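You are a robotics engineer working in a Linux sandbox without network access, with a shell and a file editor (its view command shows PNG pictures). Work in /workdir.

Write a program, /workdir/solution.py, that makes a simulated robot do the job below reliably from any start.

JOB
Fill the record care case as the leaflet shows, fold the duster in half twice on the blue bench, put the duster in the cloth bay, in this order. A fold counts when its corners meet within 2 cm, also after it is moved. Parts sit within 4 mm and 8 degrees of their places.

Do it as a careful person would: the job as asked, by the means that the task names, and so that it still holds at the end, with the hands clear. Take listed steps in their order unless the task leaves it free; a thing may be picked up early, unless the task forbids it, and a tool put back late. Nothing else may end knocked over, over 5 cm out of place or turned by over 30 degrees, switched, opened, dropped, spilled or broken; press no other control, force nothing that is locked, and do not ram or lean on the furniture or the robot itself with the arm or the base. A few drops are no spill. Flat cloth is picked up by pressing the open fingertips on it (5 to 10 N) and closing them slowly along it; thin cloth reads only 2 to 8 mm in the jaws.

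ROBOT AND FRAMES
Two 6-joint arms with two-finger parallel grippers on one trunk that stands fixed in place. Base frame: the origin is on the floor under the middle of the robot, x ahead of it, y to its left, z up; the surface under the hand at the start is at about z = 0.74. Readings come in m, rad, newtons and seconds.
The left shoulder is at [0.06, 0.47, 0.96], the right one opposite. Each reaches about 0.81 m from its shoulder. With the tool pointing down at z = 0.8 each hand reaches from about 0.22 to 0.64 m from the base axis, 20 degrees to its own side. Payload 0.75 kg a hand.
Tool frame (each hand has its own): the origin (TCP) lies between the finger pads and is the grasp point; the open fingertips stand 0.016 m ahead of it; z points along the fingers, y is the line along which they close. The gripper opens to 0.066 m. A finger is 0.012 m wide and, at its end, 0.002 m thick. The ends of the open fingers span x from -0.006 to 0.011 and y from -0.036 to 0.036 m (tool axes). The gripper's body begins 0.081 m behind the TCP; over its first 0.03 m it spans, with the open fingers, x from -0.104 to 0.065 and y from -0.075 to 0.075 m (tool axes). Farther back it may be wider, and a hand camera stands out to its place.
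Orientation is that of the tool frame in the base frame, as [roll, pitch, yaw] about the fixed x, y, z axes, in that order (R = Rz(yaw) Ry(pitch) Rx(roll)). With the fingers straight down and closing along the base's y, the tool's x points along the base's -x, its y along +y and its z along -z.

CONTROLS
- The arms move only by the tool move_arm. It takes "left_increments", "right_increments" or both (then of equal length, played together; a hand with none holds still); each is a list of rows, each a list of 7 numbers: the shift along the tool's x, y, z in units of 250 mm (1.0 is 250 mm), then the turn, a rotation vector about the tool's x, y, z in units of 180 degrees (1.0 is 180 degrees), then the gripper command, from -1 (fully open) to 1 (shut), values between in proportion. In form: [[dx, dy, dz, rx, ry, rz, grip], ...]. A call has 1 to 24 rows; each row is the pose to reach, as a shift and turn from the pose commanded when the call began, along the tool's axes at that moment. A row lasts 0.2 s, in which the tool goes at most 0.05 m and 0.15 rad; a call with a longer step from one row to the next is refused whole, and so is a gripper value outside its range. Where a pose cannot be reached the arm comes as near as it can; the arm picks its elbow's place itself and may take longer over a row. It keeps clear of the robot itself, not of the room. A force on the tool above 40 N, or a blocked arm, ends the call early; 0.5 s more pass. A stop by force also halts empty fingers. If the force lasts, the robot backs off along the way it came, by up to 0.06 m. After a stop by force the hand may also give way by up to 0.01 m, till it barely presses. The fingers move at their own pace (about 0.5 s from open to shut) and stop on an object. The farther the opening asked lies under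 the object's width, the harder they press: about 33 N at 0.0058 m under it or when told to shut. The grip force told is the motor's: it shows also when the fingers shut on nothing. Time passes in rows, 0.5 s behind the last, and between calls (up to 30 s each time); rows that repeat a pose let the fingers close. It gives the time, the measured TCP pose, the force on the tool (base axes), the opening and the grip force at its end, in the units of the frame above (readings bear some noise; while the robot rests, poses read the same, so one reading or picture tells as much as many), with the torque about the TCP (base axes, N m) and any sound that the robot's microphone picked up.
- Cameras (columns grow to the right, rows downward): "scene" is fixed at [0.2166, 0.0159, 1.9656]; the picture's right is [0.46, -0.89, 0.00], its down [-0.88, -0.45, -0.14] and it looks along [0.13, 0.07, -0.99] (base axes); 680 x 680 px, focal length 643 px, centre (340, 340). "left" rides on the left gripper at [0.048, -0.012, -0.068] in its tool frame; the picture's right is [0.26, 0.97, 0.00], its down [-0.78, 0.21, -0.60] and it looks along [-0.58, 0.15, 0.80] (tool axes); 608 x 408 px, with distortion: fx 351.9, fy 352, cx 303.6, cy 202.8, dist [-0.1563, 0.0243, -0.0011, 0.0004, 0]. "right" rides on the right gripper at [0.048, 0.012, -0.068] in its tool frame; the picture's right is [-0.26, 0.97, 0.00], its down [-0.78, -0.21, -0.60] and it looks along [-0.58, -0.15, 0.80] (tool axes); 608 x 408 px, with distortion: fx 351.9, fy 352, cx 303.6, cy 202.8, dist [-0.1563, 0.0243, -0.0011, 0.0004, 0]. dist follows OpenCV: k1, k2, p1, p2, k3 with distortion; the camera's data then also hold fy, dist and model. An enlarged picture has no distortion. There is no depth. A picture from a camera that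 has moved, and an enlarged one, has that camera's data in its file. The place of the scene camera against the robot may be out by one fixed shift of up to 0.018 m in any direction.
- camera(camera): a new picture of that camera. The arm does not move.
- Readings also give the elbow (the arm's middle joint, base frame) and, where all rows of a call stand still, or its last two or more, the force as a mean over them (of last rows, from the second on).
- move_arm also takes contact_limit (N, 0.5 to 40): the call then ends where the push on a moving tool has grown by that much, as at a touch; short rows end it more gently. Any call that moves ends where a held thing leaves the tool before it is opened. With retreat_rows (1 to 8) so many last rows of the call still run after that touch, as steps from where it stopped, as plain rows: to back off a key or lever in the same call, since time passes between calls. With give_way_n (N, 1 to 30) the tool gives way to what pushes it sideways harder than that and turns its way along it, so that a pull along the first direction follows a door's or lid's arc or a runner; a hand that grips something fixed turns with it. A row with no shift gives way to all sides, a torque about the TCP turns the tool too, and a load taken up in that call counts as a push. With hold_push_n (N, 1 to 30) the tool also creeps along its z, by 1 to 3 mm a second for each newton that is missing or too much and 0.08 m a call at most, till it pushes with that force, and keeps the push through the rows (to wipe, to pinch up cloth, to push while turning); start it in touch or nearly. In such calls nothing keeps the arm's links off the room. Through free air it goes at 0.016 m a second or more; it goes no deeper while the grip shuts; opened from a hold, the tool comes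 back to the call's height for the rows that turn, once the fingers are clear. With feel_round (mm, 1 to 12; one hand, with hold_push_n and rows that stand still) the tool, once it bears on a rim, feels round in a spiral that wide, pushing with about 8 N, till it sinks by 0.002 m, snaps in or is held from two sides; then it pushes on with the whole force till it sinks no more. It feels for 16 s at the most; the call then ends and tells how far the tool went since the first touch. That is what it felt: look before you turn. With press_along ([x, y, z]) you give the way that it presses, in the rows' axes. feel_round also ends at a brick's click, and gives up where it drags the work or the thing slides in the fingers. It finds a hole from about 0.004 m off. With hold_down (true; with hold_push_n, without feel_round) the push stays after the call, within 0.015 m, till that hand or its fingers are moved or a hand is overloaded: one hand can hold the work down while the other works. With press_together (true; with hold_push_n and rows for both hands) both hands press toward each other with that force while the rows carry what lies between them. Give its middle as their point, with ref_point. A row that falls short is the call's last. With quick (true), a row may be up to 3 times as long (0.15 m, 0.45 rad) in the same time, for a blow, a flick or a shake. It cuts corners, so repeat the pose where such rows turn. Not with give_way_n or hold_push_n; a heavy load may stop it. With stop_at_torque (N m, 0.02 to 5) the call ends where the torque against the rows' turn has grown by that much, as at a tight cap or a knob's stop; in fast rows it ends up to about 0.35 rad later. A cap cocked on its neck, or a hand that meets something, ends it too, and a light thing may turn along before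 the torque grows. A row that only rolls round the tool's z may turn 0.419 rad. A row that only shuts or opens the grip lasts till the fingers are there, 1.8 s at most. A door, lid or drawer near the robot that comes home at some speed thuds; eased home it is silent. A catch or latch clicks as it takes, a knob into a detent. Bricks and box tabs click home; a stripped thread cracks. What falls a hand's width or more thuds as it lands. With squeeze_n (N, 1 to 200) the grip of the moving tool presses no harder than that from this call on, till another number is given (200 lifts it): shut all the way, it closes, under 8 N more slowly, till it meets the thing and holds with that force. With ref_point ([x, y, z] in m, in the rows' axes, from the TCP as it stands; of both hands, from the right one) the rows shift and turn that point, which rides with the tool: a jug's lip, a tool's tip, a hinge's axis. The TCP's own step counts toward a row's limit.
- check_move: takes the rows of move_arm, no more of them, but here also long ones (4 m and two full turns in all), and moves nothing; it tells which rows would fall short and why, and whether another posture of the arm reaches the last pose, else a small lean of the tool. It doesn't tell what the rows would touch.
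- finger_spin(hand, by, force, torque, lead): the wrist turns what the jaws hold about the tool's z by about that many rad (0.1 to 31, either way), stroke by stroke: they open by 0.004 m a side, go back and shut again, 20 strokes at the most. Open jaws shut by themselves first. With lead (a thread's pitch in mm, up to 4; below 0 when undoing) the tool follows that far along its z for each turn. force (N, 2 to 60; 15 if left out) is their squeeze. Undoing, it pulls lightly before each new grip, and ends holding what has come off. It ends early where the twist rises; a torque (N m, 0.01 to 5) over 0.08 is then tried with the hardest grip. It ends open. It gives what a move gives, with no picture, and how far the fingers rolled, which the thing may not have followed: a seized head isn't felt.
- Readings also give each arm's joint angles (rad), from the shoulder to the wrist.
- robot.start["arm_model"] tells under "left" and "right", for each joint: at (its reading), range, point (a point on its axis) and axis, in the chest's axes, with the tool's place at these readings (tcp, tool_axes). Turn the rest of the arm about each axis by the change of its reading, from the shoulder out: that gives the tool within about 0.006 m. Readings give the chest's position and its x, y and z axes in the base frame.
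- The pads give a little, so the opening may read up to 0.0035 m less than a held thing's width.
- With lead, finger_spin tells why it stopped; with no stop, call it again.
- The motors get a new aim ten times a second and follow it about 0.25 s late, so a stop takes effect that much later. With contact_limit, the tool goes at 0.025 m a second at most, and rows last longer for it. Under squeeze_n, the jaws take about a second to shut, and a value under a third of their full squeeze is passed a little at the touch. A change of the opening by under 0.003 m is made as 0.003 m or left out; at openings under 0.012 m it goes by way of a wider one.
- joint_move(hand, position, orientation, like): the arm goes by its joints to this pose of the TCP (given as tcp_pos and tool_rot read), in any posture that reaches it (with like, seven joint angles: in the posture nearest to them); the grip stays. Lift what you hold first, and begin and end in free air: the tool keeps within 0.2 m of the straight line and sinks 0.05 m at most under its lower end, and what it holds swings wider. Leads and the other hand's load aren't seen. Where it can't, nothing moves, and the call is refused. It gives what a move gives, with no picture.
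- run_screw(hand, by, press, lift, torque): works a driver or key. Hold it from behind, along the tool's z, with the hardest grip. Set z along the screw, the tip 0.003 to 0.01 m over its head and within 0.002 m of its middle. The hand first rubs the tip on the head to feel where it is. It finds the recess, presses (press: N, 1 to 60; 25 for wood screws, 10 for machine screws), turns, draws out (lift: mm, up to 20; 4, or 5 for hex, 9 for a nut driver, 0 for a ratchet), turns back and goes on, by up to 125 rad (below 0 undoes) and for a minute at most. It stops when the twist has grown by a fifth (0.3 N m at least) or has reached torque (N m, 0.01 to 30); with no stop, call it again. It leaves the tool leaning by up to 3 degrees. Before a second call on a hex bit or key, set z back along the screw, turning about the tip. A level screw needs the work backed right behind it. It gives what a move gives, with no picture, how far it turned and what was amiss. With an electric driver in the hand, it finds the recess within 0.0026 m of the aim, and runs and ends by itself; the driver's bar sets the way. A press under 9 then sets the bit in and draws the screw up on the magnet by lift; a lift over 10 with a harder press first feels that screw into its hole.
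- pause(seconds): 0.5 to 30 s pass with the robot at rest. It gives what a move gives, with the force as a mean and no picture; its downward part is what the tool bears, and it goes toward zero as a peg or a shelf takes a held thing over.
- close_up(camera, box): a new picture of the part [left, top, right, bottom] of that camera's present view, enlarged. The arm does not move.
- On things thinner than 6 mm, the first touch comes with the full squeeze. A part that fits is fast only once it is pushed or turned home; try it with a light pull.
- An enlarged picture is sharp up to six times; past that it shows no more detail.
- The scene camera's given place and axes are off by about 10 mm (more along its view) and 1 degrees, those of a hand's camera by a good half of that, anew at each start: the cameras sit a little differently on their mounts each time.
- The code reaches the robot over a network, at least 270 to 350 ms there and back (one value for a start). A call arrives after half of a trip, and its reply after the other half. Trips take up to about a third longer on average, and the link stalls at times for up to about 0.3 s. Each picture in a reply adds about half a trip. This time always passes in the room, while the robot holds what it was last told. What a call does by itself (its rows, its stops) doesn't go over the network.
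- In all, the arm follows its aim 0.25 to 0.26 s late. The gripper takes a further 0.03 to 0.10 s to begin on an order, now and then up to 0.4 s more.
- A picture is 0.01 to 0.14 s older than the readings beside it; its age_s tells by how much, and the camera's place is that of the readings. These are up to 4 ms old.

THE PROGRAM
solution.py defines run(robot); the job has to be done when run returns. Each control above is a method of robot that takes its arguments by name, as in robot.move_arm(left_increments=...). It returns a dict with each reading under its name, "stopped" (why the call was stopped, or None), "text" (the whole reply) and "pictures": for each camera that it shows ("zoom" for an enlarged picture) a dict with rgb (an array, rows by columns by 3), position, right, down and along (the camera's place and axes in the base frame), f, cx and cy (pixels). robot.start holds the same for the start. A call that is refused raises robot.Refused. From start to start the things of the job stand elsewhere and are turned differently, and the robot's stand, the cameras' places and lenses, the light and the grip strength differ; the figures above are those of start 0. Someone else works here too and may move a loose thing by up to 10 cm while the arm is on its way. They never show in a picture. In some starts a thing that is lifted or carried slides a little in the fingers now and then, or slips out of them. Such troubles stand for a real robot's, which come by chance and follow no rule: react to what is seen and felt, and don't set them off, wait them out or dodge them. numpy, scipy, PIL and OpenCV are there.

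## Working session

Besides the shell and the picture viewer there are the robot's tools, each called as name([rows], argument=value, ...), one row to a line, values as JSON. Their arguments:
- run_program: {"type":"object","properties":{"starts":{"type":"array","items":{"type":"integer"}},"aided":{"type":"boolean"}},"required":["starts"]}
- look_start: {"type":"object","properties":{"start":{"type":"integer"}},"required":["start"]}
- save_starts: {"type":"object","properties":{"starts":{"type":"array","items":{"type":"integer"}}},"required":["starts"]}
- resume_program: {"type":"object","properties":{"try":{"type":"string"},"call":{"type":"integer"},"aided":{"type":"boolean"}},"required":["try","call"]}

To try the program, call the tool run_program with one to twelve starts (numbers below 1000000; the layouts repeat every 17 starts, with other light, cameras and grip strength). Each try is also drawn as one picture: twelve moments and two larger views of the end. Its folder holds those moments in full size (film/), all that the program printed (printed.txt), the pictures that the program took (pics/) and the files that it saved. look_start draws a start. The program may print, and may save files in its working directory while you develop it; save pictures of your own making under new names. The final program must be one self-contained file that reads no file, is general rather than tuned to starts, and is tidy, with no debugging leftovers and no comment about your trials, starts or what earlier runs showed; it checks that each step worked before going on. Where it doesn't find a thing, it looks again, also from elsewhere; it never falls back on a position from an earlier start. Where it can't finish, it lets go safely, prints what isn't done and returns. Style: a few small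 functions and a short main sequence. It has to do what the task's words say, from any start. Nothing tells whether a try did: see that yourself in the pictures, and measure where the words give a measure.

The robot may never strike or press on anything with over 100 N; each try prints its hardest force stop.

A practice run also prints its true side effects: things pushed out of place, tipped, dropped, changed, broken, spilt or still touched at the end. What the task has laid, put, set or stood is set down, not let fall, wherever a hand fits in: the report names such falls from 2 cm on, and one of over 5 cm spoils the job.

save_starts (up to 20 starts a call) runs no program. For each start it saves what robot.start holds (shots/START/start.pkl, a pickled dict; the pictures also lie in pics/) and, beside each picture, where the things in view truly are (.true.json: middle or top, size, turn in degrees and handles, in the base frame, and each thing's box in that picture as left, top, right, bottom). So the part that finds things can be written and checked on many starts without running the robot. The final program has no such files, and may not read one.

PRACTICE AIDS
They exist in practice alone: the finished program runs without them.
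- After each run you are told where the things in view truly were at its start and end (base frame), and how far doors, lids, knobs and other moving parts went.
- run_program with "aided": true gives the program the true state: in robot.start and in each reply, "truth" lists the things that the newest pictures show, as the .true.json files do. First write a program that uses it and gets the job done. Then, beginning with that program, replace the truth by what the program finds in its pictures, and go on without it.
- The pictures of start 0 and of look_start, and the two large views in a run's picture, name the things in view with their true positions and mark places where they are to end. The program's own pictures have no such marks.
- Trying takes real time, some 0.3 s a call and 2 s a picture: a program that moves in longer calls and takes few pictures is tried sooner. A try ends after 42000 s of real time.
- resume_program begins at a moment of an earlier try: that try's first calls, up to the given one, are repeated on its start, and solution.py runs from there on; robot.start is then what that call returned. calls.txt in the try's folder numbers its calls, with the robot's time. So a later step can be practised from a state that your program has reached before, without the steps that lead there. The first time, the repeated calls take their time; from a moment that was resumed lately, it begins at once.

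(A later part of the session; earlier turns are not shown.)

```bash
cd /workdir && wc -l src/*.py && cat src/60_cloth.py
```

```text
  117 src/10_geometry.py
  178 src/20_vision.py
  189 src/25_parts.py
  277 src/30_arm.py
  169 src/35_scene.py
  172 src/40_plan.py
  254 src/50_pack.py
  402 src/60_cloth.py
   48 src/70_main.py
 1806 total


# ---------------------------------------------------------------- seeing the duster

SIDE = 0.2995
HALF = SIDE / 2 + 0.02  # the most that a folded side may measure
Patch = namedtuple("Patch", "area border")  # points all over the duster, and along its edge where that is not hidden


def yellow_patch(view, middle, half, faint=0.5):
    """The duster as the view shows it within half of a point, with what its sheen makes faint; None if it does not."""
    cell = half / 280
    ticks = np.arange(-half, half, cell)
    points = lift(grid(middle[0] + ticks, middle[1] + ticks), middle[2]).reshape(len(ticks), len(ticks), 3)
    pixels = view.project(points)
    yellow, known = -view.tints(pixels)[..., 1], view.shows(pixels)
    _, labels = cv2.connectedComponents(cv2.morphologyEx(((yellow > faint) & known).astype(np.uint8), cv2.MORPH_OPEN, np.ones((3, 3))))
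    area = ((np.bincount(labels.ravel(), (yellow > 0.8).ravel()) * cell ** 2 > 0.002)[labels] & (labels > 0)).astype(np.uint8)
    if not area.any():
        return None
    cv2.drawContours(area, cv2.findContours(area, cv2.RETR_EXTERNAL, cv2.CHAIN_APPROX_NONE)[0], -1, 1, -1)
    edge = cv2.morphologyEx(area, cv2.MORPH_GRADIENT, cv2.getStructuringElement(cv2.MORPH_CROSS, (3, 3)))
    return Patch(points[area > 0], points[edge & cv2.erode(known.astype(np.uint8), np.ones((7, 7)), borderValue=0) > 0])


def beside_case(scene, view):
    """The view with the case and its parts blanked out."""
    view = without(view, scene.places)
    hide(view, apply(scene.case, grid((-1, 1), (-1, 1), (0, 1)) * (*CASE, RIM)))
    return view


def four_corners(patch):
    """Corners of the straight sides that fit a patch, leftward round from the near right; None if a side is hidden."""
    corners = cv2.boxPoints(cv2.minAreaRect(patch.area[:, :2].astype(np.float32))).astype(float)
    around = corners - corners.mean(0)
    corners, points = corners[np.argsort(np.arctan2(around[:, 1], around[:, 0]))], patch.border[:, :2]
    for width in (0.025, 0.012, 0.006):
        lines = []
        for start, end in zip(corners, np.roll(corners, -1, 0)):
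            along, length = unit(end - start), np.linalg.norm(end - start)
            s, d = ((points - start) @ [[along[0], -along[1]], [along[1], along[0]]]).T
            side = (np.abs(d) < width) & (s > width) & (s < length - width)
            if side.sum() < 40 or np.ptp(s[side]) < 0.4 * length:
                return None
            dx, dy, x, y = cv2.fitLine(points[side].astype(np.float32) * 1000, cv2.DIST_HUBER, 0, 0.01, 0.001).ravel()
            lines.append(np.cross((x / 1000, y / 1000, 1), (dx, dy, 0)))
        crossings = np.cross(np.roll(lines, 1, 0), lines)
        corners = crossings[:, :2] / crossings[:, 2:]
    return lift(corners, BENCH)


def overview(scene):
    """A new picture of the fixed camera."""
    view = View(scene.robot.camera(camera="scene")["pictures"]["scene"])
    view.T = scene.whole.T
    return view


def find_duster(scene, view):
    return yellow_patch(beside_case(scene, view), scene.case[:3, 3] + (0.1, 0.3, 0), 0.55)


def see_duster(scene, arm):
    """Its corners as this hand's camera sees them, looking from other sides where that is needed."""
    scene.latest = overview(scene)
    patch = find_duster(scene, scene.latest)
    for attempt, turn in enumerate(TURNS):
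        area = patch.area if patch else apply(scene.case, lift(grid((-0.1, 0.2), (0.2, 0.6)), 0))
        middle, size = (area.min(0) + area.max(0)) / 2, np.ptp(area, axis=0).max()
        if view := look_at(scene, arm, middle, 0.25 + 0.75 * size + 0.05 * min(attempt, 2), turn):
            patch = yellow_patch(beside_case(scene, view), middle, 0.6 * size + 0.08)
            if patch and (corners := four_corners(patch)) is not None:
                park(scene, arm)
                return corners
    raise Unfinished("the duster's outline was not found")


def duster_moved(scene):
    """Whether the fixed camera now shows it where the bench was bare, or bare bench where it was."""
    views = scene.latest, overview(scene)
    patches = [find_duster(scene, view) for view in views]
    return any(patch and shows_bench(view, patch.area[None, ::3]).mean() > 0.02 for patch, view in zip(patches, views[::-1]))


def spans(corners):
    """Its two lengths away from the robot and its two lengths across."""
    return np.linalg.norm(corners[[[1, 2], [3, 2]]] - corners[[[0, 3], [0, 1]]], axis=-1)


def edge_touch(corners, side, inset):
    """The touch inside the middle of a side, heading inward; the sides are right, far, left and near."""
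    start, end = corners[side], corners[(side + 1) % 4]
    inward = np.cross((0, 0, 1), unit(end - start))
    return np.r_[(start + end) / 2 + inset * inward, bearing(inward), 0, 0]


# ---------------------------------------------------------------- handling cloth
# A touch is where the fingertips are, their heading, and how they lean ahead and to the left (as tangents).

def touch_at(frame, x, y, z, yaw, ahead=0, left=0):
    return np.r_[apply(frame, (x, y, z)), heading(frame) + yaw, ahead, left]


def touching(touch):
    """The tool pose for a touch."""
    ahead, left = flat(0, 0, 0, touch[3])[:3, :2].T
    z = unit(touch[4] * ahead + touch[5] * left - (0, 0, 1))
    y, T = unit(left - z * (left @ z)), np.eye(4)
    T[:3, :3] = np.c_[np.cross(y, z), y, z]
    return raised(pose(touch[:3]) @ T, 0.0085 * abs(T[2, 0])) @ pose(-PAD)


def present_touch(arm, near):
    """The touch of a hand as it stands, with its heading counted near to this angle."""
    T = arm.T
    yaw = bearing(T[:3, 1] - T[:3, 2] * T[2, 1] / T[2, 2]) - QUARTER_TURN
    lean = apply(flat(0, 0, 0, -yaw), T[:3, 2] / -T[2, 2])[:2]
    return np.r_[apply(raised(T, -0.0085 * abs(T[2, 0])), PAD), near + (yaw - near + np.pi) % (2 * np.pi) - np.pi, lean]


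def reaching(arm, touch, level):
    """That pose, leaning farther where the arm's reach needs it; level turns the hand so that it need not roll."""
    out = unit(apply(flat(0, 0, 0, -touch[3]), touch[:3] - arm.foot[:3, 3])[:2])
    against = min(out @ unit(touch[4:]), 0) * min(np.linalg.norm(touch[4:]) / 0.3, 1)
    more = (np.arctan(out[1] / out[0]), np.sign(out[0]), 0) if level else (0, *unit(out - against * unit(touch[4:])))
    for lean in np.tan(np.arange(0, 1.25, 0.01)):
        T = touching(touch + lean * np.r_[0, 0, 0, more])
        if arm.joints(T)[2] > 0.7 and arm.joints(T)[1] < 1.15:
            return T
    raise Unfinished("the duster is out of the %s hand's reach" % arm.side)


def joint_paths(routes, step, level=False):
    """Each arm's way along its route of touches, all in step."""
    legs = [np.linalg.norm(np.diff(route, axis=0) * np.repeat([1, 0.15], 3), axis=1) for route in routes.values()]
    marks = np.r_[0, np.cumsum(np.max(legs, axis=0))]
    ticks = np.linspace(0, marks[-1], int(marks[-1] / step) + 2)[1:]
    between = {arm: np.transpose([np.interp(ticks, marks, column) for column in np.transpose(route)]) for arm, route in routes.items()}
    return {arm: [arm.joints(reaching(arm, touch, level)) for touch in touches] for arm, touches in between.items()}


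def pushing(aim, push):
    """The joint aim with as much on top as makes the soft joints press straight down by push newtons."""
    levers = [forward(aim)[2, 3] - forward(aim + step)[2, 3] for step in 1e-4 * np.eye(6)]
    return aim + push * GIVE * levers / 1e-4


def press(scene, touches, openings, pushes):
    """Press the open fingertips on the cloth; gives the joint aims that keep them so."""
    poses, aims = {arm: reaching(arm, touch, True) for arm, touch in touches.items()}, {}
    if any(hand_room(scene, T, opening, None) < 0.001 for T, opening in zip(poses.values(), openings)):
        raise Unfinished("there is no room for the hand at the duster")
    for (arm, T), opening, push in zip(poses.items(), openings, pushes):
        arm.grip = opening
        travel(scene, arm, raised(T, 0.04))
        down = arm.leads([arm.joints(raised(T, height)) for height in np.linspace(0.036, 0, 13)], False)
        aims[arm] = down + [pushing(down[-1], push * share) for share in (0.5, 1, 1, 1)]
    if duster_moved(scene):
        raise Retry("the duster is not where it was")
    play(aims)
    return {arm: rows[-1] for arm, rows in aims.items()}


def set_jaws(aims, openings):
    """Take the jaws to these openings at these aims. Cloth that shifts in them can end a call early."""
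    for arm, opening in zip(aims, openings):
        arm.grip = opening
    for _ in range(2):
        with suppress(Retry):
            return play({arm: [aim] for arm, aim in aims.items()})


def holds_cloth(arm):
    return arm.grip == 0 and arm.opening > 0.0008


def carry(routes, step=0.015):
    """Take the pinched cloth from where the hands are along their routes."""
    paths = joint_paths({arm: [present_touch(arm, route[0][3]), *route] for arm, route in routes.items()}, step)
    for _ in range(4):
        try:
            play({arm: arm.leads(path, True) for arm, path in paths.items()})
            paths = None
        except Retry:
            done = sum(np.linalg.norm(np.array(path) - arm.q, axis=1) for arm, path in paths.items()).argmin()
            paths = {arm: path[done:] for arm, path in paths.items()}
        if not all(map(holds_cloth, routes)):
            raise Retry("the duster is not in the jaws")
        if not paths:
            return
    raise Retry("an arm is held up")


def ruck(scene, touches, openings, pushes):
    """Push up a low wave in all layers, and leave it standing."""
    aims = press(scene, touches, openings, pushes)
    for gathered in np.linspace(0, 0.0165, 5)[1:]:
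        set_jaws(aims, openings - gathered)
    with suppress(Retry):
        play({arm: arm.leads(arm.line(arm.T, raised(arm.T, 0.03), 0.005), True) for arm in touches})
    scene.latest = overview(scene)


def pinch(scene, touches, openings, pushes, creep=0):
    """Press on the cloth, shut the jaws slowly along it while the touches creep by so much, and lift the tips clear."""
    aims = press(scene, touches, openings, pushes)
    ways = {arm: arm.joints(reaching(arm, touch + creep, True)) - arm.joints(reaching(arm, touch, True)) for arm, touch in touches.items()}
    for share in np.r_[1:11, 10] / 10:
        set_jaws({arm: aims[arm] + share * ways[arm] for arm in aims}, np.multiply(openings, 1 - share))
    carry({arm: [present_touch(arm, touch[3]) + (0, 0, 0.01, 0, 0, 0)] for arm, touch in touches.items()}, 0.004)


def release(scene, arms):
    """Open the jaws slowly where they are, and take the hands away."""
    aims = {arm: backward(inv(arm.shoulder) @ arm.aim) for arm in arms if arm.grip == 0}
    for opening in (0.008, 0.014, 0.02):
        set_jaws(aims, (opening, opening))
    for arm in arms:
        persist(arm.follow, arm.line(arm.T, raised(arm.T, 0.04), 0.006))
    for arm in arms:
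        park(scene, arm)


def slide(scene, touches, goal):
    """Pull the cloth over the bench under the first hand's open fingertips; a second hand holds it down."""
    press(scene, touches, [OPEN, OPEN], [5, 20])
    arm, start = next(iter(touches.items()))
    path = [arm.q] + joint_paths({arm: [start, goal]}, 0.008, True)[arm]
    ways = np.clip(np.diff(path, axis=0) / 0.0012, -1, 1)
    ways[:, 1] = 1
    aims = [pushing(arm.lead(q, way), 5) for q, way in zip(path[1:], ways)]
    play({arm: aims + aims[-1:]})
    release(scene, touches)


# ---------------------------------------------------------------- folding the duster
# Both hands pinch the ends of the fold line and lift it, so that the halves hang side by side. They are laid down
# trailing, as a layer that is pushed keeps a wave; the second time they are drawn up over the bench's edge.
# Two layers are first rucked up with wide jaws, or the pinch would take the upper one alone.
# Pairs of figures are for the right and the left hand. The routes are the right hand's touches: in the folding frame for the folds, in the case's frame into the bay.

SPREAD = np.array([0.17, 0.19])  # the middle of the duster before it is folded
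Grip = namedtuple("Grip", "action nearer openings pushes")
Fold = namedtuple("Fold", "insets leans grips thickness route")
ONE_LAYER = [Grip(pinch, nearer=(0.001, 0.001), openings=(0.04, 0.04), pushes=(14, 14))]
TWO_LAYERS = [Grip(ruck, nearer=(0.0055, 0.0003), openings=(0.057, 0.0525), pushes=(25, 27)),
              Grip(pinch, nearer=(0.0015, 0.0003), openings=(0.028, 0.0285), pushes=(22, 20))]
FIRST_FOLD = Fold(insets=(0.01, 0.012), leans=(0.45, 0), grips=ONE_LAYER, thickness=0.0008, route=[
    (0.14, 0.065, 0.16, 1.27, 0.5, 0), (0.108, 0.095, 0.16, 0.97, 0.5, 0), (0.073, 0.145, 0.16, 0.67, 0.5, 0),
    (0.03, 0.216, 0.147, 0.3, 0.4, 0.1), (0.032, 0.178, 0.125, 0.23, 0.3, 0.1), (0.035, 0.135, 0.095, 0.15, 0.2, 0.1),
    (0.037, 0.098, 0.06, 0.09, 0.1, 0.1), (0.04, 0.069, 0.025, 0.05, 0.1, 0.1), (0.04, 0.049, 0.004, 0.02, 0.1, 0.1)])
SECOND_FOLD = Fold(insets=(0.0145, 0.011), leans=(0.5, -0.25), grips=TWO_LAYERS, thickness=0.0024, route=[
    (-0.03, 0.061, 0.15, QUARTER_TURN, 0.5, 0.2), (-0.03, 0.061, 0.04, QUARTER_TURN, 0.5, 0.4),
    (0.02, 0.061, 0.012, QUARTER_TURN, 0.5, 0.3), (0.15, 0.061, 0.005, QUARTER_TURN, 0.5, 0.3)])
INTO_BAY = [
    (0.04, 0.222, 0.052, 0.68, 0.3, 0.3), (0.066, 0.172, 0.052, 0.3, 0.3, 0.3), (0.05, 0.13, 0.042, -0.08, 0.3, 0.2),
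    (0, 0.086, 0.024, -0.45, 0.3, 0.2), (-0.056, 0.026, 0.014, -0.62, 0.3, 0.2)]


def folding_frame(scene, left, right):
    """A frame on the bench's near edge, between the arms and clear of the case's left wall."""
    leftmost = apply(scene.case, lift(outline(CASE, 0, 0.01)[0], 0))[:, 1].max()
    return flat(scene.edge, max(leftmost, (left.foot + right.foot)[1, 3] / 2 + 0.02), BENCH)


def next_pull(frame, corners):
    """The pull by one side that the open duster needs to lie flat and square where both hands reach it, if any."""
    slack, off = SIDE - spans(corners).min(1), SPREAD - apply(inv(frame), corners.mean(0))[:2]
    askew = abs(edge_touch(corners, 0, 0)[3] - QUARTER_TURN)
    if slack.max() < 0.011 and np.abs(off).max() < 0.015 and askew < 0.08:
        return None
    axis = slack.argmax() if slack.max() > 0.011 else np.abs(off).argmax()
    outward = np.eye(2)[axis] * np.sign(off[axis])
    start = edge_touch(corners, int(np.round(bearing(outward) / QUARTER_TURN) + 1) % 4, 0.04)
    goal = touch_at(frame, *SPREAD + (SIDE / 2 - 0.04) * outward, 0, bearing(-outward))
    goal[:2] += outward * max(slack[axis] + 0.005 - (goal - start)[:2] @ outward, 0)
    for touch in (start, goal):
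        touch[3] = (touch[3] + 0.75 * np.pi) % np.pi - 0.75 * np.pi
    return start, goal


def smooth(scene, left, right, corners, slack):
    """Take a wave out of the once folded duster: one hand holds its near end, the other draws the far end away."""
    away = unit(corners[1:3].sum(0) - corners[[0, 3]].sum(0))
    start = np.r_[edge_touch(corners, 1, 0.05)[:3], bearing(away), 0, 0]
    hold = np.r_[edge_touch(corners, 3, 0.05)[:3], bearing(away) + QUARTER_TURN, 0.5, 0]
    slide(scene, {left: start, right: hold}, start + np.r_[(slack - 0.002) * away, 0, 0, 0])


def line_ends(scene, left, right, corners, way, grip):
    """The touches at the ends of the fold line; the right one lies farther in where the case is in its way."""
    for inset in way.insets[0] + np.arange(0, 0.013, 0.002):
        touch = edge_touch(corners, 0, inset) + (-grip.nearer[0], 0, 0, 0, way.leans[0], 0)
        if hand_room(scene, reaching(right, touch, True), grip.openings[0], None) > 0.001:
            break
    return {right: touch, left: np.r_[edge_touch(corners, 2, way.insets[1])[:3] - (grip.nearer[1], 0, 0), touch[3], way.leans[1], 0]}


def fold(scene, left, right, corners, way):
    """Fold the duster along the line from the middle of its right side to the middle of its left side."""
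    for grip in way.grips:
        grip.action(scene, line_ends(scene, left, right, corners, way, grip), grip.openings, grip.pushes)
    if not way.thickness < left.opening < 0.006:
        raise Retry("the left jaws have missed a layer, or hold a lump")
    lifted = {arm: present_touch(arm, QUARTER_TURN) + (0, 0, 0.15, 0, 0, 0) for arm in (right, left)}
    carry({arm: [touch] for arm, touch in lifted.items()})
    for arm, touch in lifted.items():
        arm.trim = arm.trim + arm.joints(reaching(arm, touch, False)) - arm.q
    width = np.linalg.norm((lifted[left] - lifted[right])[:2]) + 0.004
    route = [touch_at(folding_frame(scene, left, right), *touch) for touch in way.route]
    carry({right: route, left: [touch + (width * np.cos(touch[3]), width * np.sin(touch[3]), 0, 0, way.leans[1] - touch[4], 0) for touch in route]})
    release(scene, [left, right])


def fold_twice(scene, arms):
    """Look at the duster and take the next step with it, till it lies folded in four."""
    left, right = arms
    for _ in range(16):
        corners = see_duster(scene, left)
        lengths = spans(corners).max(1)
        folded = lengths < 0.7 * SIDE
        if (lengths[folded] > HALF).any():
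            raise Unfinished("the duster's corners do not meet")
        if folded.all():
            return
        try:
            if folded.any() and (slack := SIDE - spans(corners)[0].min()) > 0.008:
                smooth(scene, left, right, corners, slack)
            elif folded.any():
                fold(scene, left, right, corners, SECOND_FOLD)
            elif pull := next_pull(folding_frame(scene, left, right), corners):
                slide(scene, {left: pull[0]}, pull[1])
            else:
                fold(scene, left, right, corners, FIRST_FOLD)
        except Retry:
            release(scene, arms)
    raise Unfinished("the duster could not be folded")


# ---------------------------------------------------------------- putting the duster in its bay

def corner_tip(scene, arm, guess, inward):
    """Where a corner's tip is, from two close views, as it may stand up."""
    crossings, points = [], []
    for turn in (-0.6, 0.4):
        view = look_at(scene, arm, guess + 0.01 * inward, 0.18, turn)
        patch = view and yellow_patch(beside_case(scene, view), guess + 0.03 * inward, 0.07)
        if patch is None:
            raise Retry("the duster's corner is not where it was")
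        depths = patch.area @ inward
        points.append(patch.area[depths < depths.min() + 0.001].mean(0))
        ray = unit(points[-1] - view.T[:3, 3])
        crossings.append(np.eye(3) - np.outer(ray, ray))
    return np.r_[np.linalg.solve(sum(crossings), sum(map(np.dot, crossings, points)))[:2], BENCH]


def draw_in(scene, arm, bite):
    """Take the closed corner, where all layers join, and draw the duster in a curve over the wall into the bay.

    One finger holds the layers down; the other, a little lower, sweeps the tip up against it.
    A small bite takes all layers, where a large one would take only the upper two.
    """
    corners = see_duster(scene, arm)
    inward = unit(corners[3] - corners[1])
    ahead, tip = np.cross(inward, (0, 0, 1)), corner_tip(scene, arm, corners[1], inward)
    opening = bite + 0.005
    touch = np.r_[tip + (bite - opening / 2) * inward + 0.007 * ahead, bearing(ahead), 0.2, 0.05]
    pinch(scene, {arm: touch}, [opening], [20], np.r_[(opening / 2 + 0.002) * inward, 0, 0, 0.07])
    carry({arm: [touch_at(scene.case, *touch) for touch in INTO_BAY]}, 0.01)


def in_bay(scene, arm):
    """Whether the hand's camera shows the duster inside the bay, no larger than a neat quarter."""
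    middle = apply(scene.case, (*BAY[0], FLOOR + 0.004))
    view = look_at(scene, arm, middle + (0, 0.03, 0), 0.42, 0)
    patch = view and yellow_patch(without(view, scene.places), middle, 0.2, faint=0.65)
    park(scene, arm)
    if patch is None:
        return False
    size = cv2.minAreaRect(patch.area[:, :2].astype(np.float32))[1]
    return within(BAY, apply(inv(scene.case), patch.area)).min() > -0.012 and max(size) < HALF


def stow(scene, arms):
    """Lay the folded duster in the bay, and see that all is in its place."""
    right = arms[1]
    for bite in (0.02, 0.023, 0.026, 0.03):
        survey(scene, arms)
        try:
            draw_in(scene, right, bite)
            break
        except Retry:
            continue
        finally:
            release(scene, [right])
    survey(scene, arms)
    if not in_bay(scene, right):
        raise Unfinished("the duster does not lie folded in its bay")
    for part in PARTS:
        if not scene.seated(part):
            raise Unfinished("the %s has left its pocket" % part.name)
```

```bash
cd /workdir && cat src/50_pack.py src/70_main.py
```

```text
# ---------------------------------------------------------------- packing the case

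SLIDE = 0.02  # room under a carried part, as it may slide down in the fingers
TURNS = (0, 0.4, -0.4, 0.8, -0.8, 1.3)  # of the hand, to look from other sides


def travel(scene, arm, goal, part=None, held=None):
    """Go to a pose, up, across and down, no higher than it takes to pass over everything."""
    points = hand_points(round(arm.grip if part is None else part.width, 3))
    if part is not None:
        points = np.vstack([points, apply(held, part.mesh[::2, ::3]).reshape(-1, 3)])
    start, pace, arm.trim = arm.T, 1 / (1 + 0.5 * arm.load), np.zeros(6)
    room = 0.012 if part is None else SLIDE
    for level in BENCH + np.arange(0.015, 0.25, 0.012):
        ends = [raised(T, max(level - apply(T, points)[:, 2].min(), 0)) for T in (start, goal)]
        path = sweep(*map(arm.joints, ends), pace)
        between = [arm.place(q) for q in np.linspace(arm.joints(ends[0]), path[-1], int(3 * len(path) * pace) + 2)]
        if all(scene.clearance(cloud, [part]) > room and cloud[:, 2].min() > BENCH + room for cloud in (apply(T, points) for T in between)):
            break
    arm.follow(arm.line(start, ends[0], 0.015 * pace) + path + arm.line(ends[1], goal, 0.015 * pace))


def persist(step, *arguments):
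    """Do a step that can be taken up again from wherever an arm was stopped."""
    for _ in range(3):
        with suppress(Retry):
            return step(*arguments)
    raise Unfinished("an arm is held up")


def park(scene, arm):
    persist(travel, scene, arm, arm.place(arm.parking))
    persist(arm.jump, arm.place(arm.parking))


def look_at(scene, arm, point, distance, turn):
    """A view of a point between the open fingertips, from as nearly above as the hand gets; None if it cannot."""
    mount, arm.grip = arm.mount[:3, 3], OPEN
    for tilt in np.arange(-0.25, 0.9, 0.05):
        turned = tool((0, 0, 0), bearing(point - arm.foot[:3, 3]) + turn, tilt)
        T = pose(point - apply(turned, mount + distance * unit(PAD - mount))) @ turned
        if arm.reaches(T) and arm.joints(T)[2] > 0.7:
            persist(travel, scene, arm, T)
            return arm.look()
    return None


def inspect(scene, arms, part, wide):
    """Look from close by how a part has come to rest, as the wide view alone cannot tell its height nor always its side."""
    guess = scene.places[part]
    middle = apply(guess, part.middle)
    arm, ray = min(arms, key=lambda arm: np.linalg.norm(arm.foot[:3, 3] - middle)), wide.T[:3, 3] - middle
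    if view := look_at(scene, arm, middle, 0.2, 0):
        rolls = QUARTER_TURN * np.array([(0, 0, 0), (1, 0, 0), (2, 0, 0), (3, 0, 0), (0, 1, 0), (0, 3, 0)])
        guesses = [pose(z * ray / ray[2]) @ about(middle, (0, 0, yaw)) @ guess @ about(part.middle, roll)
                   for z, yaw, roll in product(np.arange(-0.016, 0.035, 0.008), (0, -0.3, 0.3), rolls)]
        T, match = max((fit_part(view, part, T, 0.006, 0.2, 0.005, [wide]) for T in guesses), key=lambda fit: fit[1])
        T = fit_part(view, part, T, 0.003, 0.1, 0.003, [wide])[0]
        lowest = min(apply(T, part.mesh).reshape(-1, 3), key=lambda point: point[2])
        gap = lowest[2] - support(scene.case, lowest)
        if match > LIKELY:
            scene.places[part] = raised(T, -gap) if abs(gap) < 0.004 else T
        park(scene, arm)


def survey(scene, arms, lost=None):
    """Look where everything stands; what the fixed camera does not show is looked for with the hands' cameras."""
    middle = apply(scene.case, (0.15, 0, 0))
    wide = scene.zoom(middle, 0.38)
    scene.find_case(wide)
    scene.find_leaflet(wide)
    scene.find_bare(wide)
    missing = scene.find_parts(wide, PARTS)
    for turn, arm in product(TURNS, arms):
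        if missing and (view := look_at(scene, arm, middle, 0.42, turn)):
            missing = scene.find_parts(view, missing)
            park(scene, arm)
    if missing:
        raise Unfinished("the %s was not found" % missing[0].name)
    for part in PARTS:
        if scene.astray(part) or part is lost:
            inspect(scene, arms, part, wide)


def see_part(scene, arm, part, guess):
    """The part on its surface as the hand camera sees it now."""
    T, match = fit_part(scene.unblocked(arm.look(), part, guess), part, guess, 0.004, rise=0.001)
    if match < LIKELY or np.linalg.norm(T[:3, 3] - guess[:3, 3]) > 0.008:
        raise Retry("the %s is not where it was" % part.name)
    return T


def see_held(view, arm, part, held):
    """The part in the tool frame, also where it has clearly slid or pivoted in the fingers."""
    view, points = without(view, {}), apply(held, part.mesh).reshape(-1, 3)
    hide(view, apply(arm.T, points[np.abs(points[:, 1]) < part.width / 2 + 0.002]), 0)
    tilt = 0.06 if part.long else 0.015
    fits = [(0, *fit_part(view, part, arm.T @ held, 0.002, tilt, rise=0.001))]
    fits += [(0.15, *fit_part(view, part, raised(arm.T @ held, z), 0.0015, tilt, rise=0.003)) for z in np.arange(-0.02, 0.018, 0.004)]
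    fits += [(0.3, *fit_part(view, part, arm.T @ about(PAD, (0, turn, 0)) @ held, 0.002, 0.06, rise=0.002)) for turn in (-0.4, -0.2, 0.2, 0.4)]
    _, T, match = max(fits, key=lambda fit: fit[2] - fit[0])
    if match < 0.5 or abs(arm.opening - part.width) > 0.005:
        raise Retry("the %s has slipped in the fingers" % part.name)
    return inv(arm.T) @ T


def see_case(scene, view, guess, places):
    """The case as the hand camera sees it now, if enough of it shows beside these parts."""
    view = without(view, places)
    if len(edge_pixels(view, case_edges, guess)[0]) < 60:
        return guess
    case, share, _ = fit_case(view, guess, (0.003, 0.003, 0.002, 0.006, 0.006, 0.01), (12, 8, 5, 3, 2, 2))
    if share < 0.5:
        raise Retry("the case is not where it was")
    return case


def see_seated(view, part, home):
    """A part that was let go in its pocket: there, unless it clearly stands higher or askew."""
    settled = fit_part(view, part.sunk(), home, 0.002, 0.02, rise=0.0005)
    perches = [fit_part(view, part.sunk(), raised(home, z), 0.002, 0.1, rise=0.002) for z in (0.004, 0.008, DEPTH)]
    T, match = max(perches, key=lambda fit: fit[1])
    return T if match > settled[1] + 0.15 and (T[2, 3] > home[2, 3] + 0.0035 or T[2, 2] < UPRIGHT) else home


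def take(scene, part, grasp):
    """Shut the jaws on a part, looking at it again on the way."""
    arm, place = grasp.arm, scene.places[part]
    relative, arm.grip = inv(place) @ grasp.T, grasp.opening
    rise = apply(place, part.mesh)[..., 2].max() + 0.012 - apply(grasp.T, hand_points(OPEN))[:, 2].min()
    backs = [pose(rise * (np.array([0, 0, 1]) - share * np.r_[grasp.T[:2, 2], 0])) for share in (1, 0.5, 0)]
    back = max(backs, key=lambda back: min(hand_room(scene, blend(np.eye(4), back, k) @ grasp.T, grasp.opening, part) for k in (0.3, 0.6, 1)).clip(max=0.007))
    travel(scene, arm, back @ grasp.T)
    seen = see_part(scene, arm, part, place)
    T = raised(seen, place[2, 3] - seen[2, 3]) @ relative
    arm.settle(back @ T, blend(np.eye(4), back, 0.7) @ T, 0.002)
    arm.settle(blend(np.eye(4), back, 0.7) @ T, T, 0.0018)
    arm.stay([part.width + 0.004, 0, 0, 0])
    if abs(arm.opening - part.width) > 0.005:
        raise Retry("the jaws missed the %s" % part.name)
    arm.load = part.load
    return inv(arm.T) @ T @ grasp.held


def let_go(scene, arm, part):
    arm.load = 0.0
    arm.follow([arm.q])
    arm.stay([part.width + 2 * EASE] * 3)
    arm.move(raised(arm.T, 0.035), step=0.008)


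def set_down(scene, arm, part, held, goal):
    """Stand the held part on the bench or in the bay."""
    travel(scene, arm, raised(goal, SLIDE) @ inv(held), part, held)
    T = goal @ inv(see_held(arm.look(), arm, part, held))
    arm.lower(raised(T, 0.012), raised(T, -0.001))
    scene.places[part] = goal
    let_go(scene, arm, part)


def drag(scene, arm, part, held, goal):
    """Slide the held part over the bench."""
    arm.load = part.load / 2
    try:
        arm.move(pose(np.r_[(goal - arm.T @ held)[:2, 3], 0]) @ arm.T, step=0.004)
    finally:
        scene.places[part] = arm.T @ held
    let_go(scene, arm, part)


def nearest_turn(part, goal, T):
    """The goal, turned about its axis as much like T as the part's shape allows."""
    turn, step = heading(inv(goal) @ T), 2 * np.pi / part.symmetry
    return goal @ flat(0, 0, 0, turn if part.round else step * np.round(turn / step))


def shifted(T, ahead, aside, up):
    """The tool pose T shifted on the level, across and along its closing line, and up."""
    left = unit(T[:3, 1] * (1, 1, 0))
    return pose(ahead * np.cross(left, (0, 0, 1)) + aside * left + (0, 0, up)) @ T


def sink(arm, T, bottom):
    """Lower a part into its pocket, from where T has it on the floor; tells whether it went in.

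    One that catches with its edge tips in; it is then pushed on toward its lower end.
    """
    if arm.lower(raised(T, DEPTH + 0.01), raised(T, DEPTH - 0.0055))[2] > 0.003:
        return False
    return any(arm.lower(shifted(T, ahead, 0, DEPTH - 0.0055 + abs(ahead)), shifted(T, ahead / 2, 0, bottom))[2] < 0.0035
               for ahead in (0, 0.0025, -0.0025))


def insert(scene, arm, part, held, goal):
    """Bring the held part over its pocket by what the hand camera sees, and feel round till it goes in."""
    case, local = scene.case, inv(scene.case) @ goal
    others = {other: inv(case) @ T for other, T in scene.places.items() if other is not part}
    travel(scene, arm, raised(goal, DEPTH + SLIDE) @ inv(held), part, held)
    for ahead, aside in np.array([(3, 0), (11, 0), (-6, 0), (3, 9), (3, -9), (3, 0), (19, 0), (-14, 0)]) / 10000:
        view = arm.look()
        held = see_held(view, arm, part, held)
        case = see_case(scene, view, case, {**{other: case @ T for other, T in others.items()}, part: arm.T @ held})
        T = shifted(nearest_turn(part, case @ local, arm.T @ held) @ inv(held), ahead, aside, 0)
        bottom = max(FOAM + 0.0005 - apply(inv(case) @ T, hand_points(round(part.width, 3)))[:, 2].min(), -0.001)
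        if bottom > DEPTH / 2 or hand_room(scene, T, part.width, part) < -0.002:
            raise Retry("the %s cannot go in as it is held" % part.name)
        arm.settle(raised(T, DEPTH + 0.015), raised(T, DEPTH + 0.004), 0.0006)
        if sink(arm, T, bottom):
            scene.places[part] = goal
            let_go(scene, arm, part)
            view = arm.look()
            case = see_case(scene, view, case, {other: case @ T for other, T in {**others, part: local}.items()})
            scene.places[part] = scene.case @ inv(case) @ see_seated(view, part, case @ local)
            return
        arm.move(raised(T, DEPTH + 0.012), step=0.004)
    raise Retry("the %s does not go in" % part.name)


def withdraw(scene, arms, move, held):
    """After a step has failed: set down a part that is still held, by feel as it may have slid, and let go."""
    arm, part = move.grasp.arm, move.part
    if held is not None and arm.grip == 0 and arm.opening > 0.005:
        T = scene.places[part] @ inv(held)
        if np.linalg.norm((arm.T - T)[:2, 3]) > 0.008:
            goal = best_move(scene, part, [move.grasp], resting_places(scene, arms, part), np.inf, set_down).goal
            T = T if goal is None else goal @ inv(held)
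            travel(scene, arm, raised(T, 2 * SLIDE), part, inv(T) @ raised(T @ held, -SLIDE))
        for height in np.arange(0, arm.T[2, 3] - T[2, 3], 0.008)[::-1]:
            if arm.lower(arm.T, raised(T, height))[2] > 0.005:
                break
        scene.places[part] = T @ held
    let_go(scene, arm, part)


def pack(scene, arms):
    """Put the parts in their pockets, in the order of the leaflet."""
    lost = None
    for _ in range(40):
        survey(scene, arms, lost)
        waiting = [part for part in PARTS if not scene.seated(part)]
        if not waiting:
            return
        move, held, lost = plan_move(scene, arms, waiting[0]), None, None
        try:
            held = take(scene, move.part, move.grasp)
            move.put(scene, move.grasp.arm, move.part, held, move.goal)
        except Retry:
            scene.failed.append(move.grasp.T)
            persist(withdraw, scene, arms, move, held)
            lost = None if held is None else move.part
        park(scene, move.grasp.arm)
    raise Unfinished("the %s is not in its pocket" % waiting[0].name)


# ---------------------------------------------------------------- the job

def get_ready(robot, arms):
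    """Clear the fixed camera's view, find the case, and calibrate both arms on it."""
    eye = robot.start["pictures"]["scene"]["position"]
    for postures in zip(*[parkings(arm, eye) for arm in arms]):
        for arm, q in zip(arms, postures):
            arm.parking = q
            persist(arm.swing_aside)
        with suppress(Unfinished):
            scene = Scene(robot)
            break
    else:
        raise Unfinished("the case was not found")
    for arm in arms:
        calibrate(arm, scene.case)
        persist(arm.swing_aside)
    return scene


def give_up(arm):
    """Set down what the hand holds, let go and lift the hand clear."""
    def rows(heights):
        return {arm.side + "_increments": [arm.row(raised(arm.aim, height)) for height in heights]}

    with suppress(arm.robot.Refused):
        if arm.grip == 0:
            arm.robot.move_arm(**rows(np.linspace(-0.01, -0.24, 24)), contact_limit=15)
            arm.grip = min(arm.opening + 2 * EASE + 0.004, OPEN)
            arm.robot.move_arm(**rows([0, 0, 0]))
        if arm.T[2, 3] < SAFE:
            arm.robot.move_arm(**rows(np.linspace(0.01, 0.12, 12)))


def run(robot):
    arms = [Arm(robot, "left"), Arm(robot, "right")]
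    steps = {"fill the case": pack, "fold the duster twice": fold_twice, "put the duster in its bay": stow}
    try:
        scene = get_ready(robot, arms)
        for name, step in list(steps.items()):
            step(scene, arms)
            del steps[name]
    except (Unfinished, Retry, robot.Refused) as trouble:
        for arm in arms:
            give_up(arm)
        print("Stopped: %s. Not done: %s." % (trouble, "; ".join(steps)))
```

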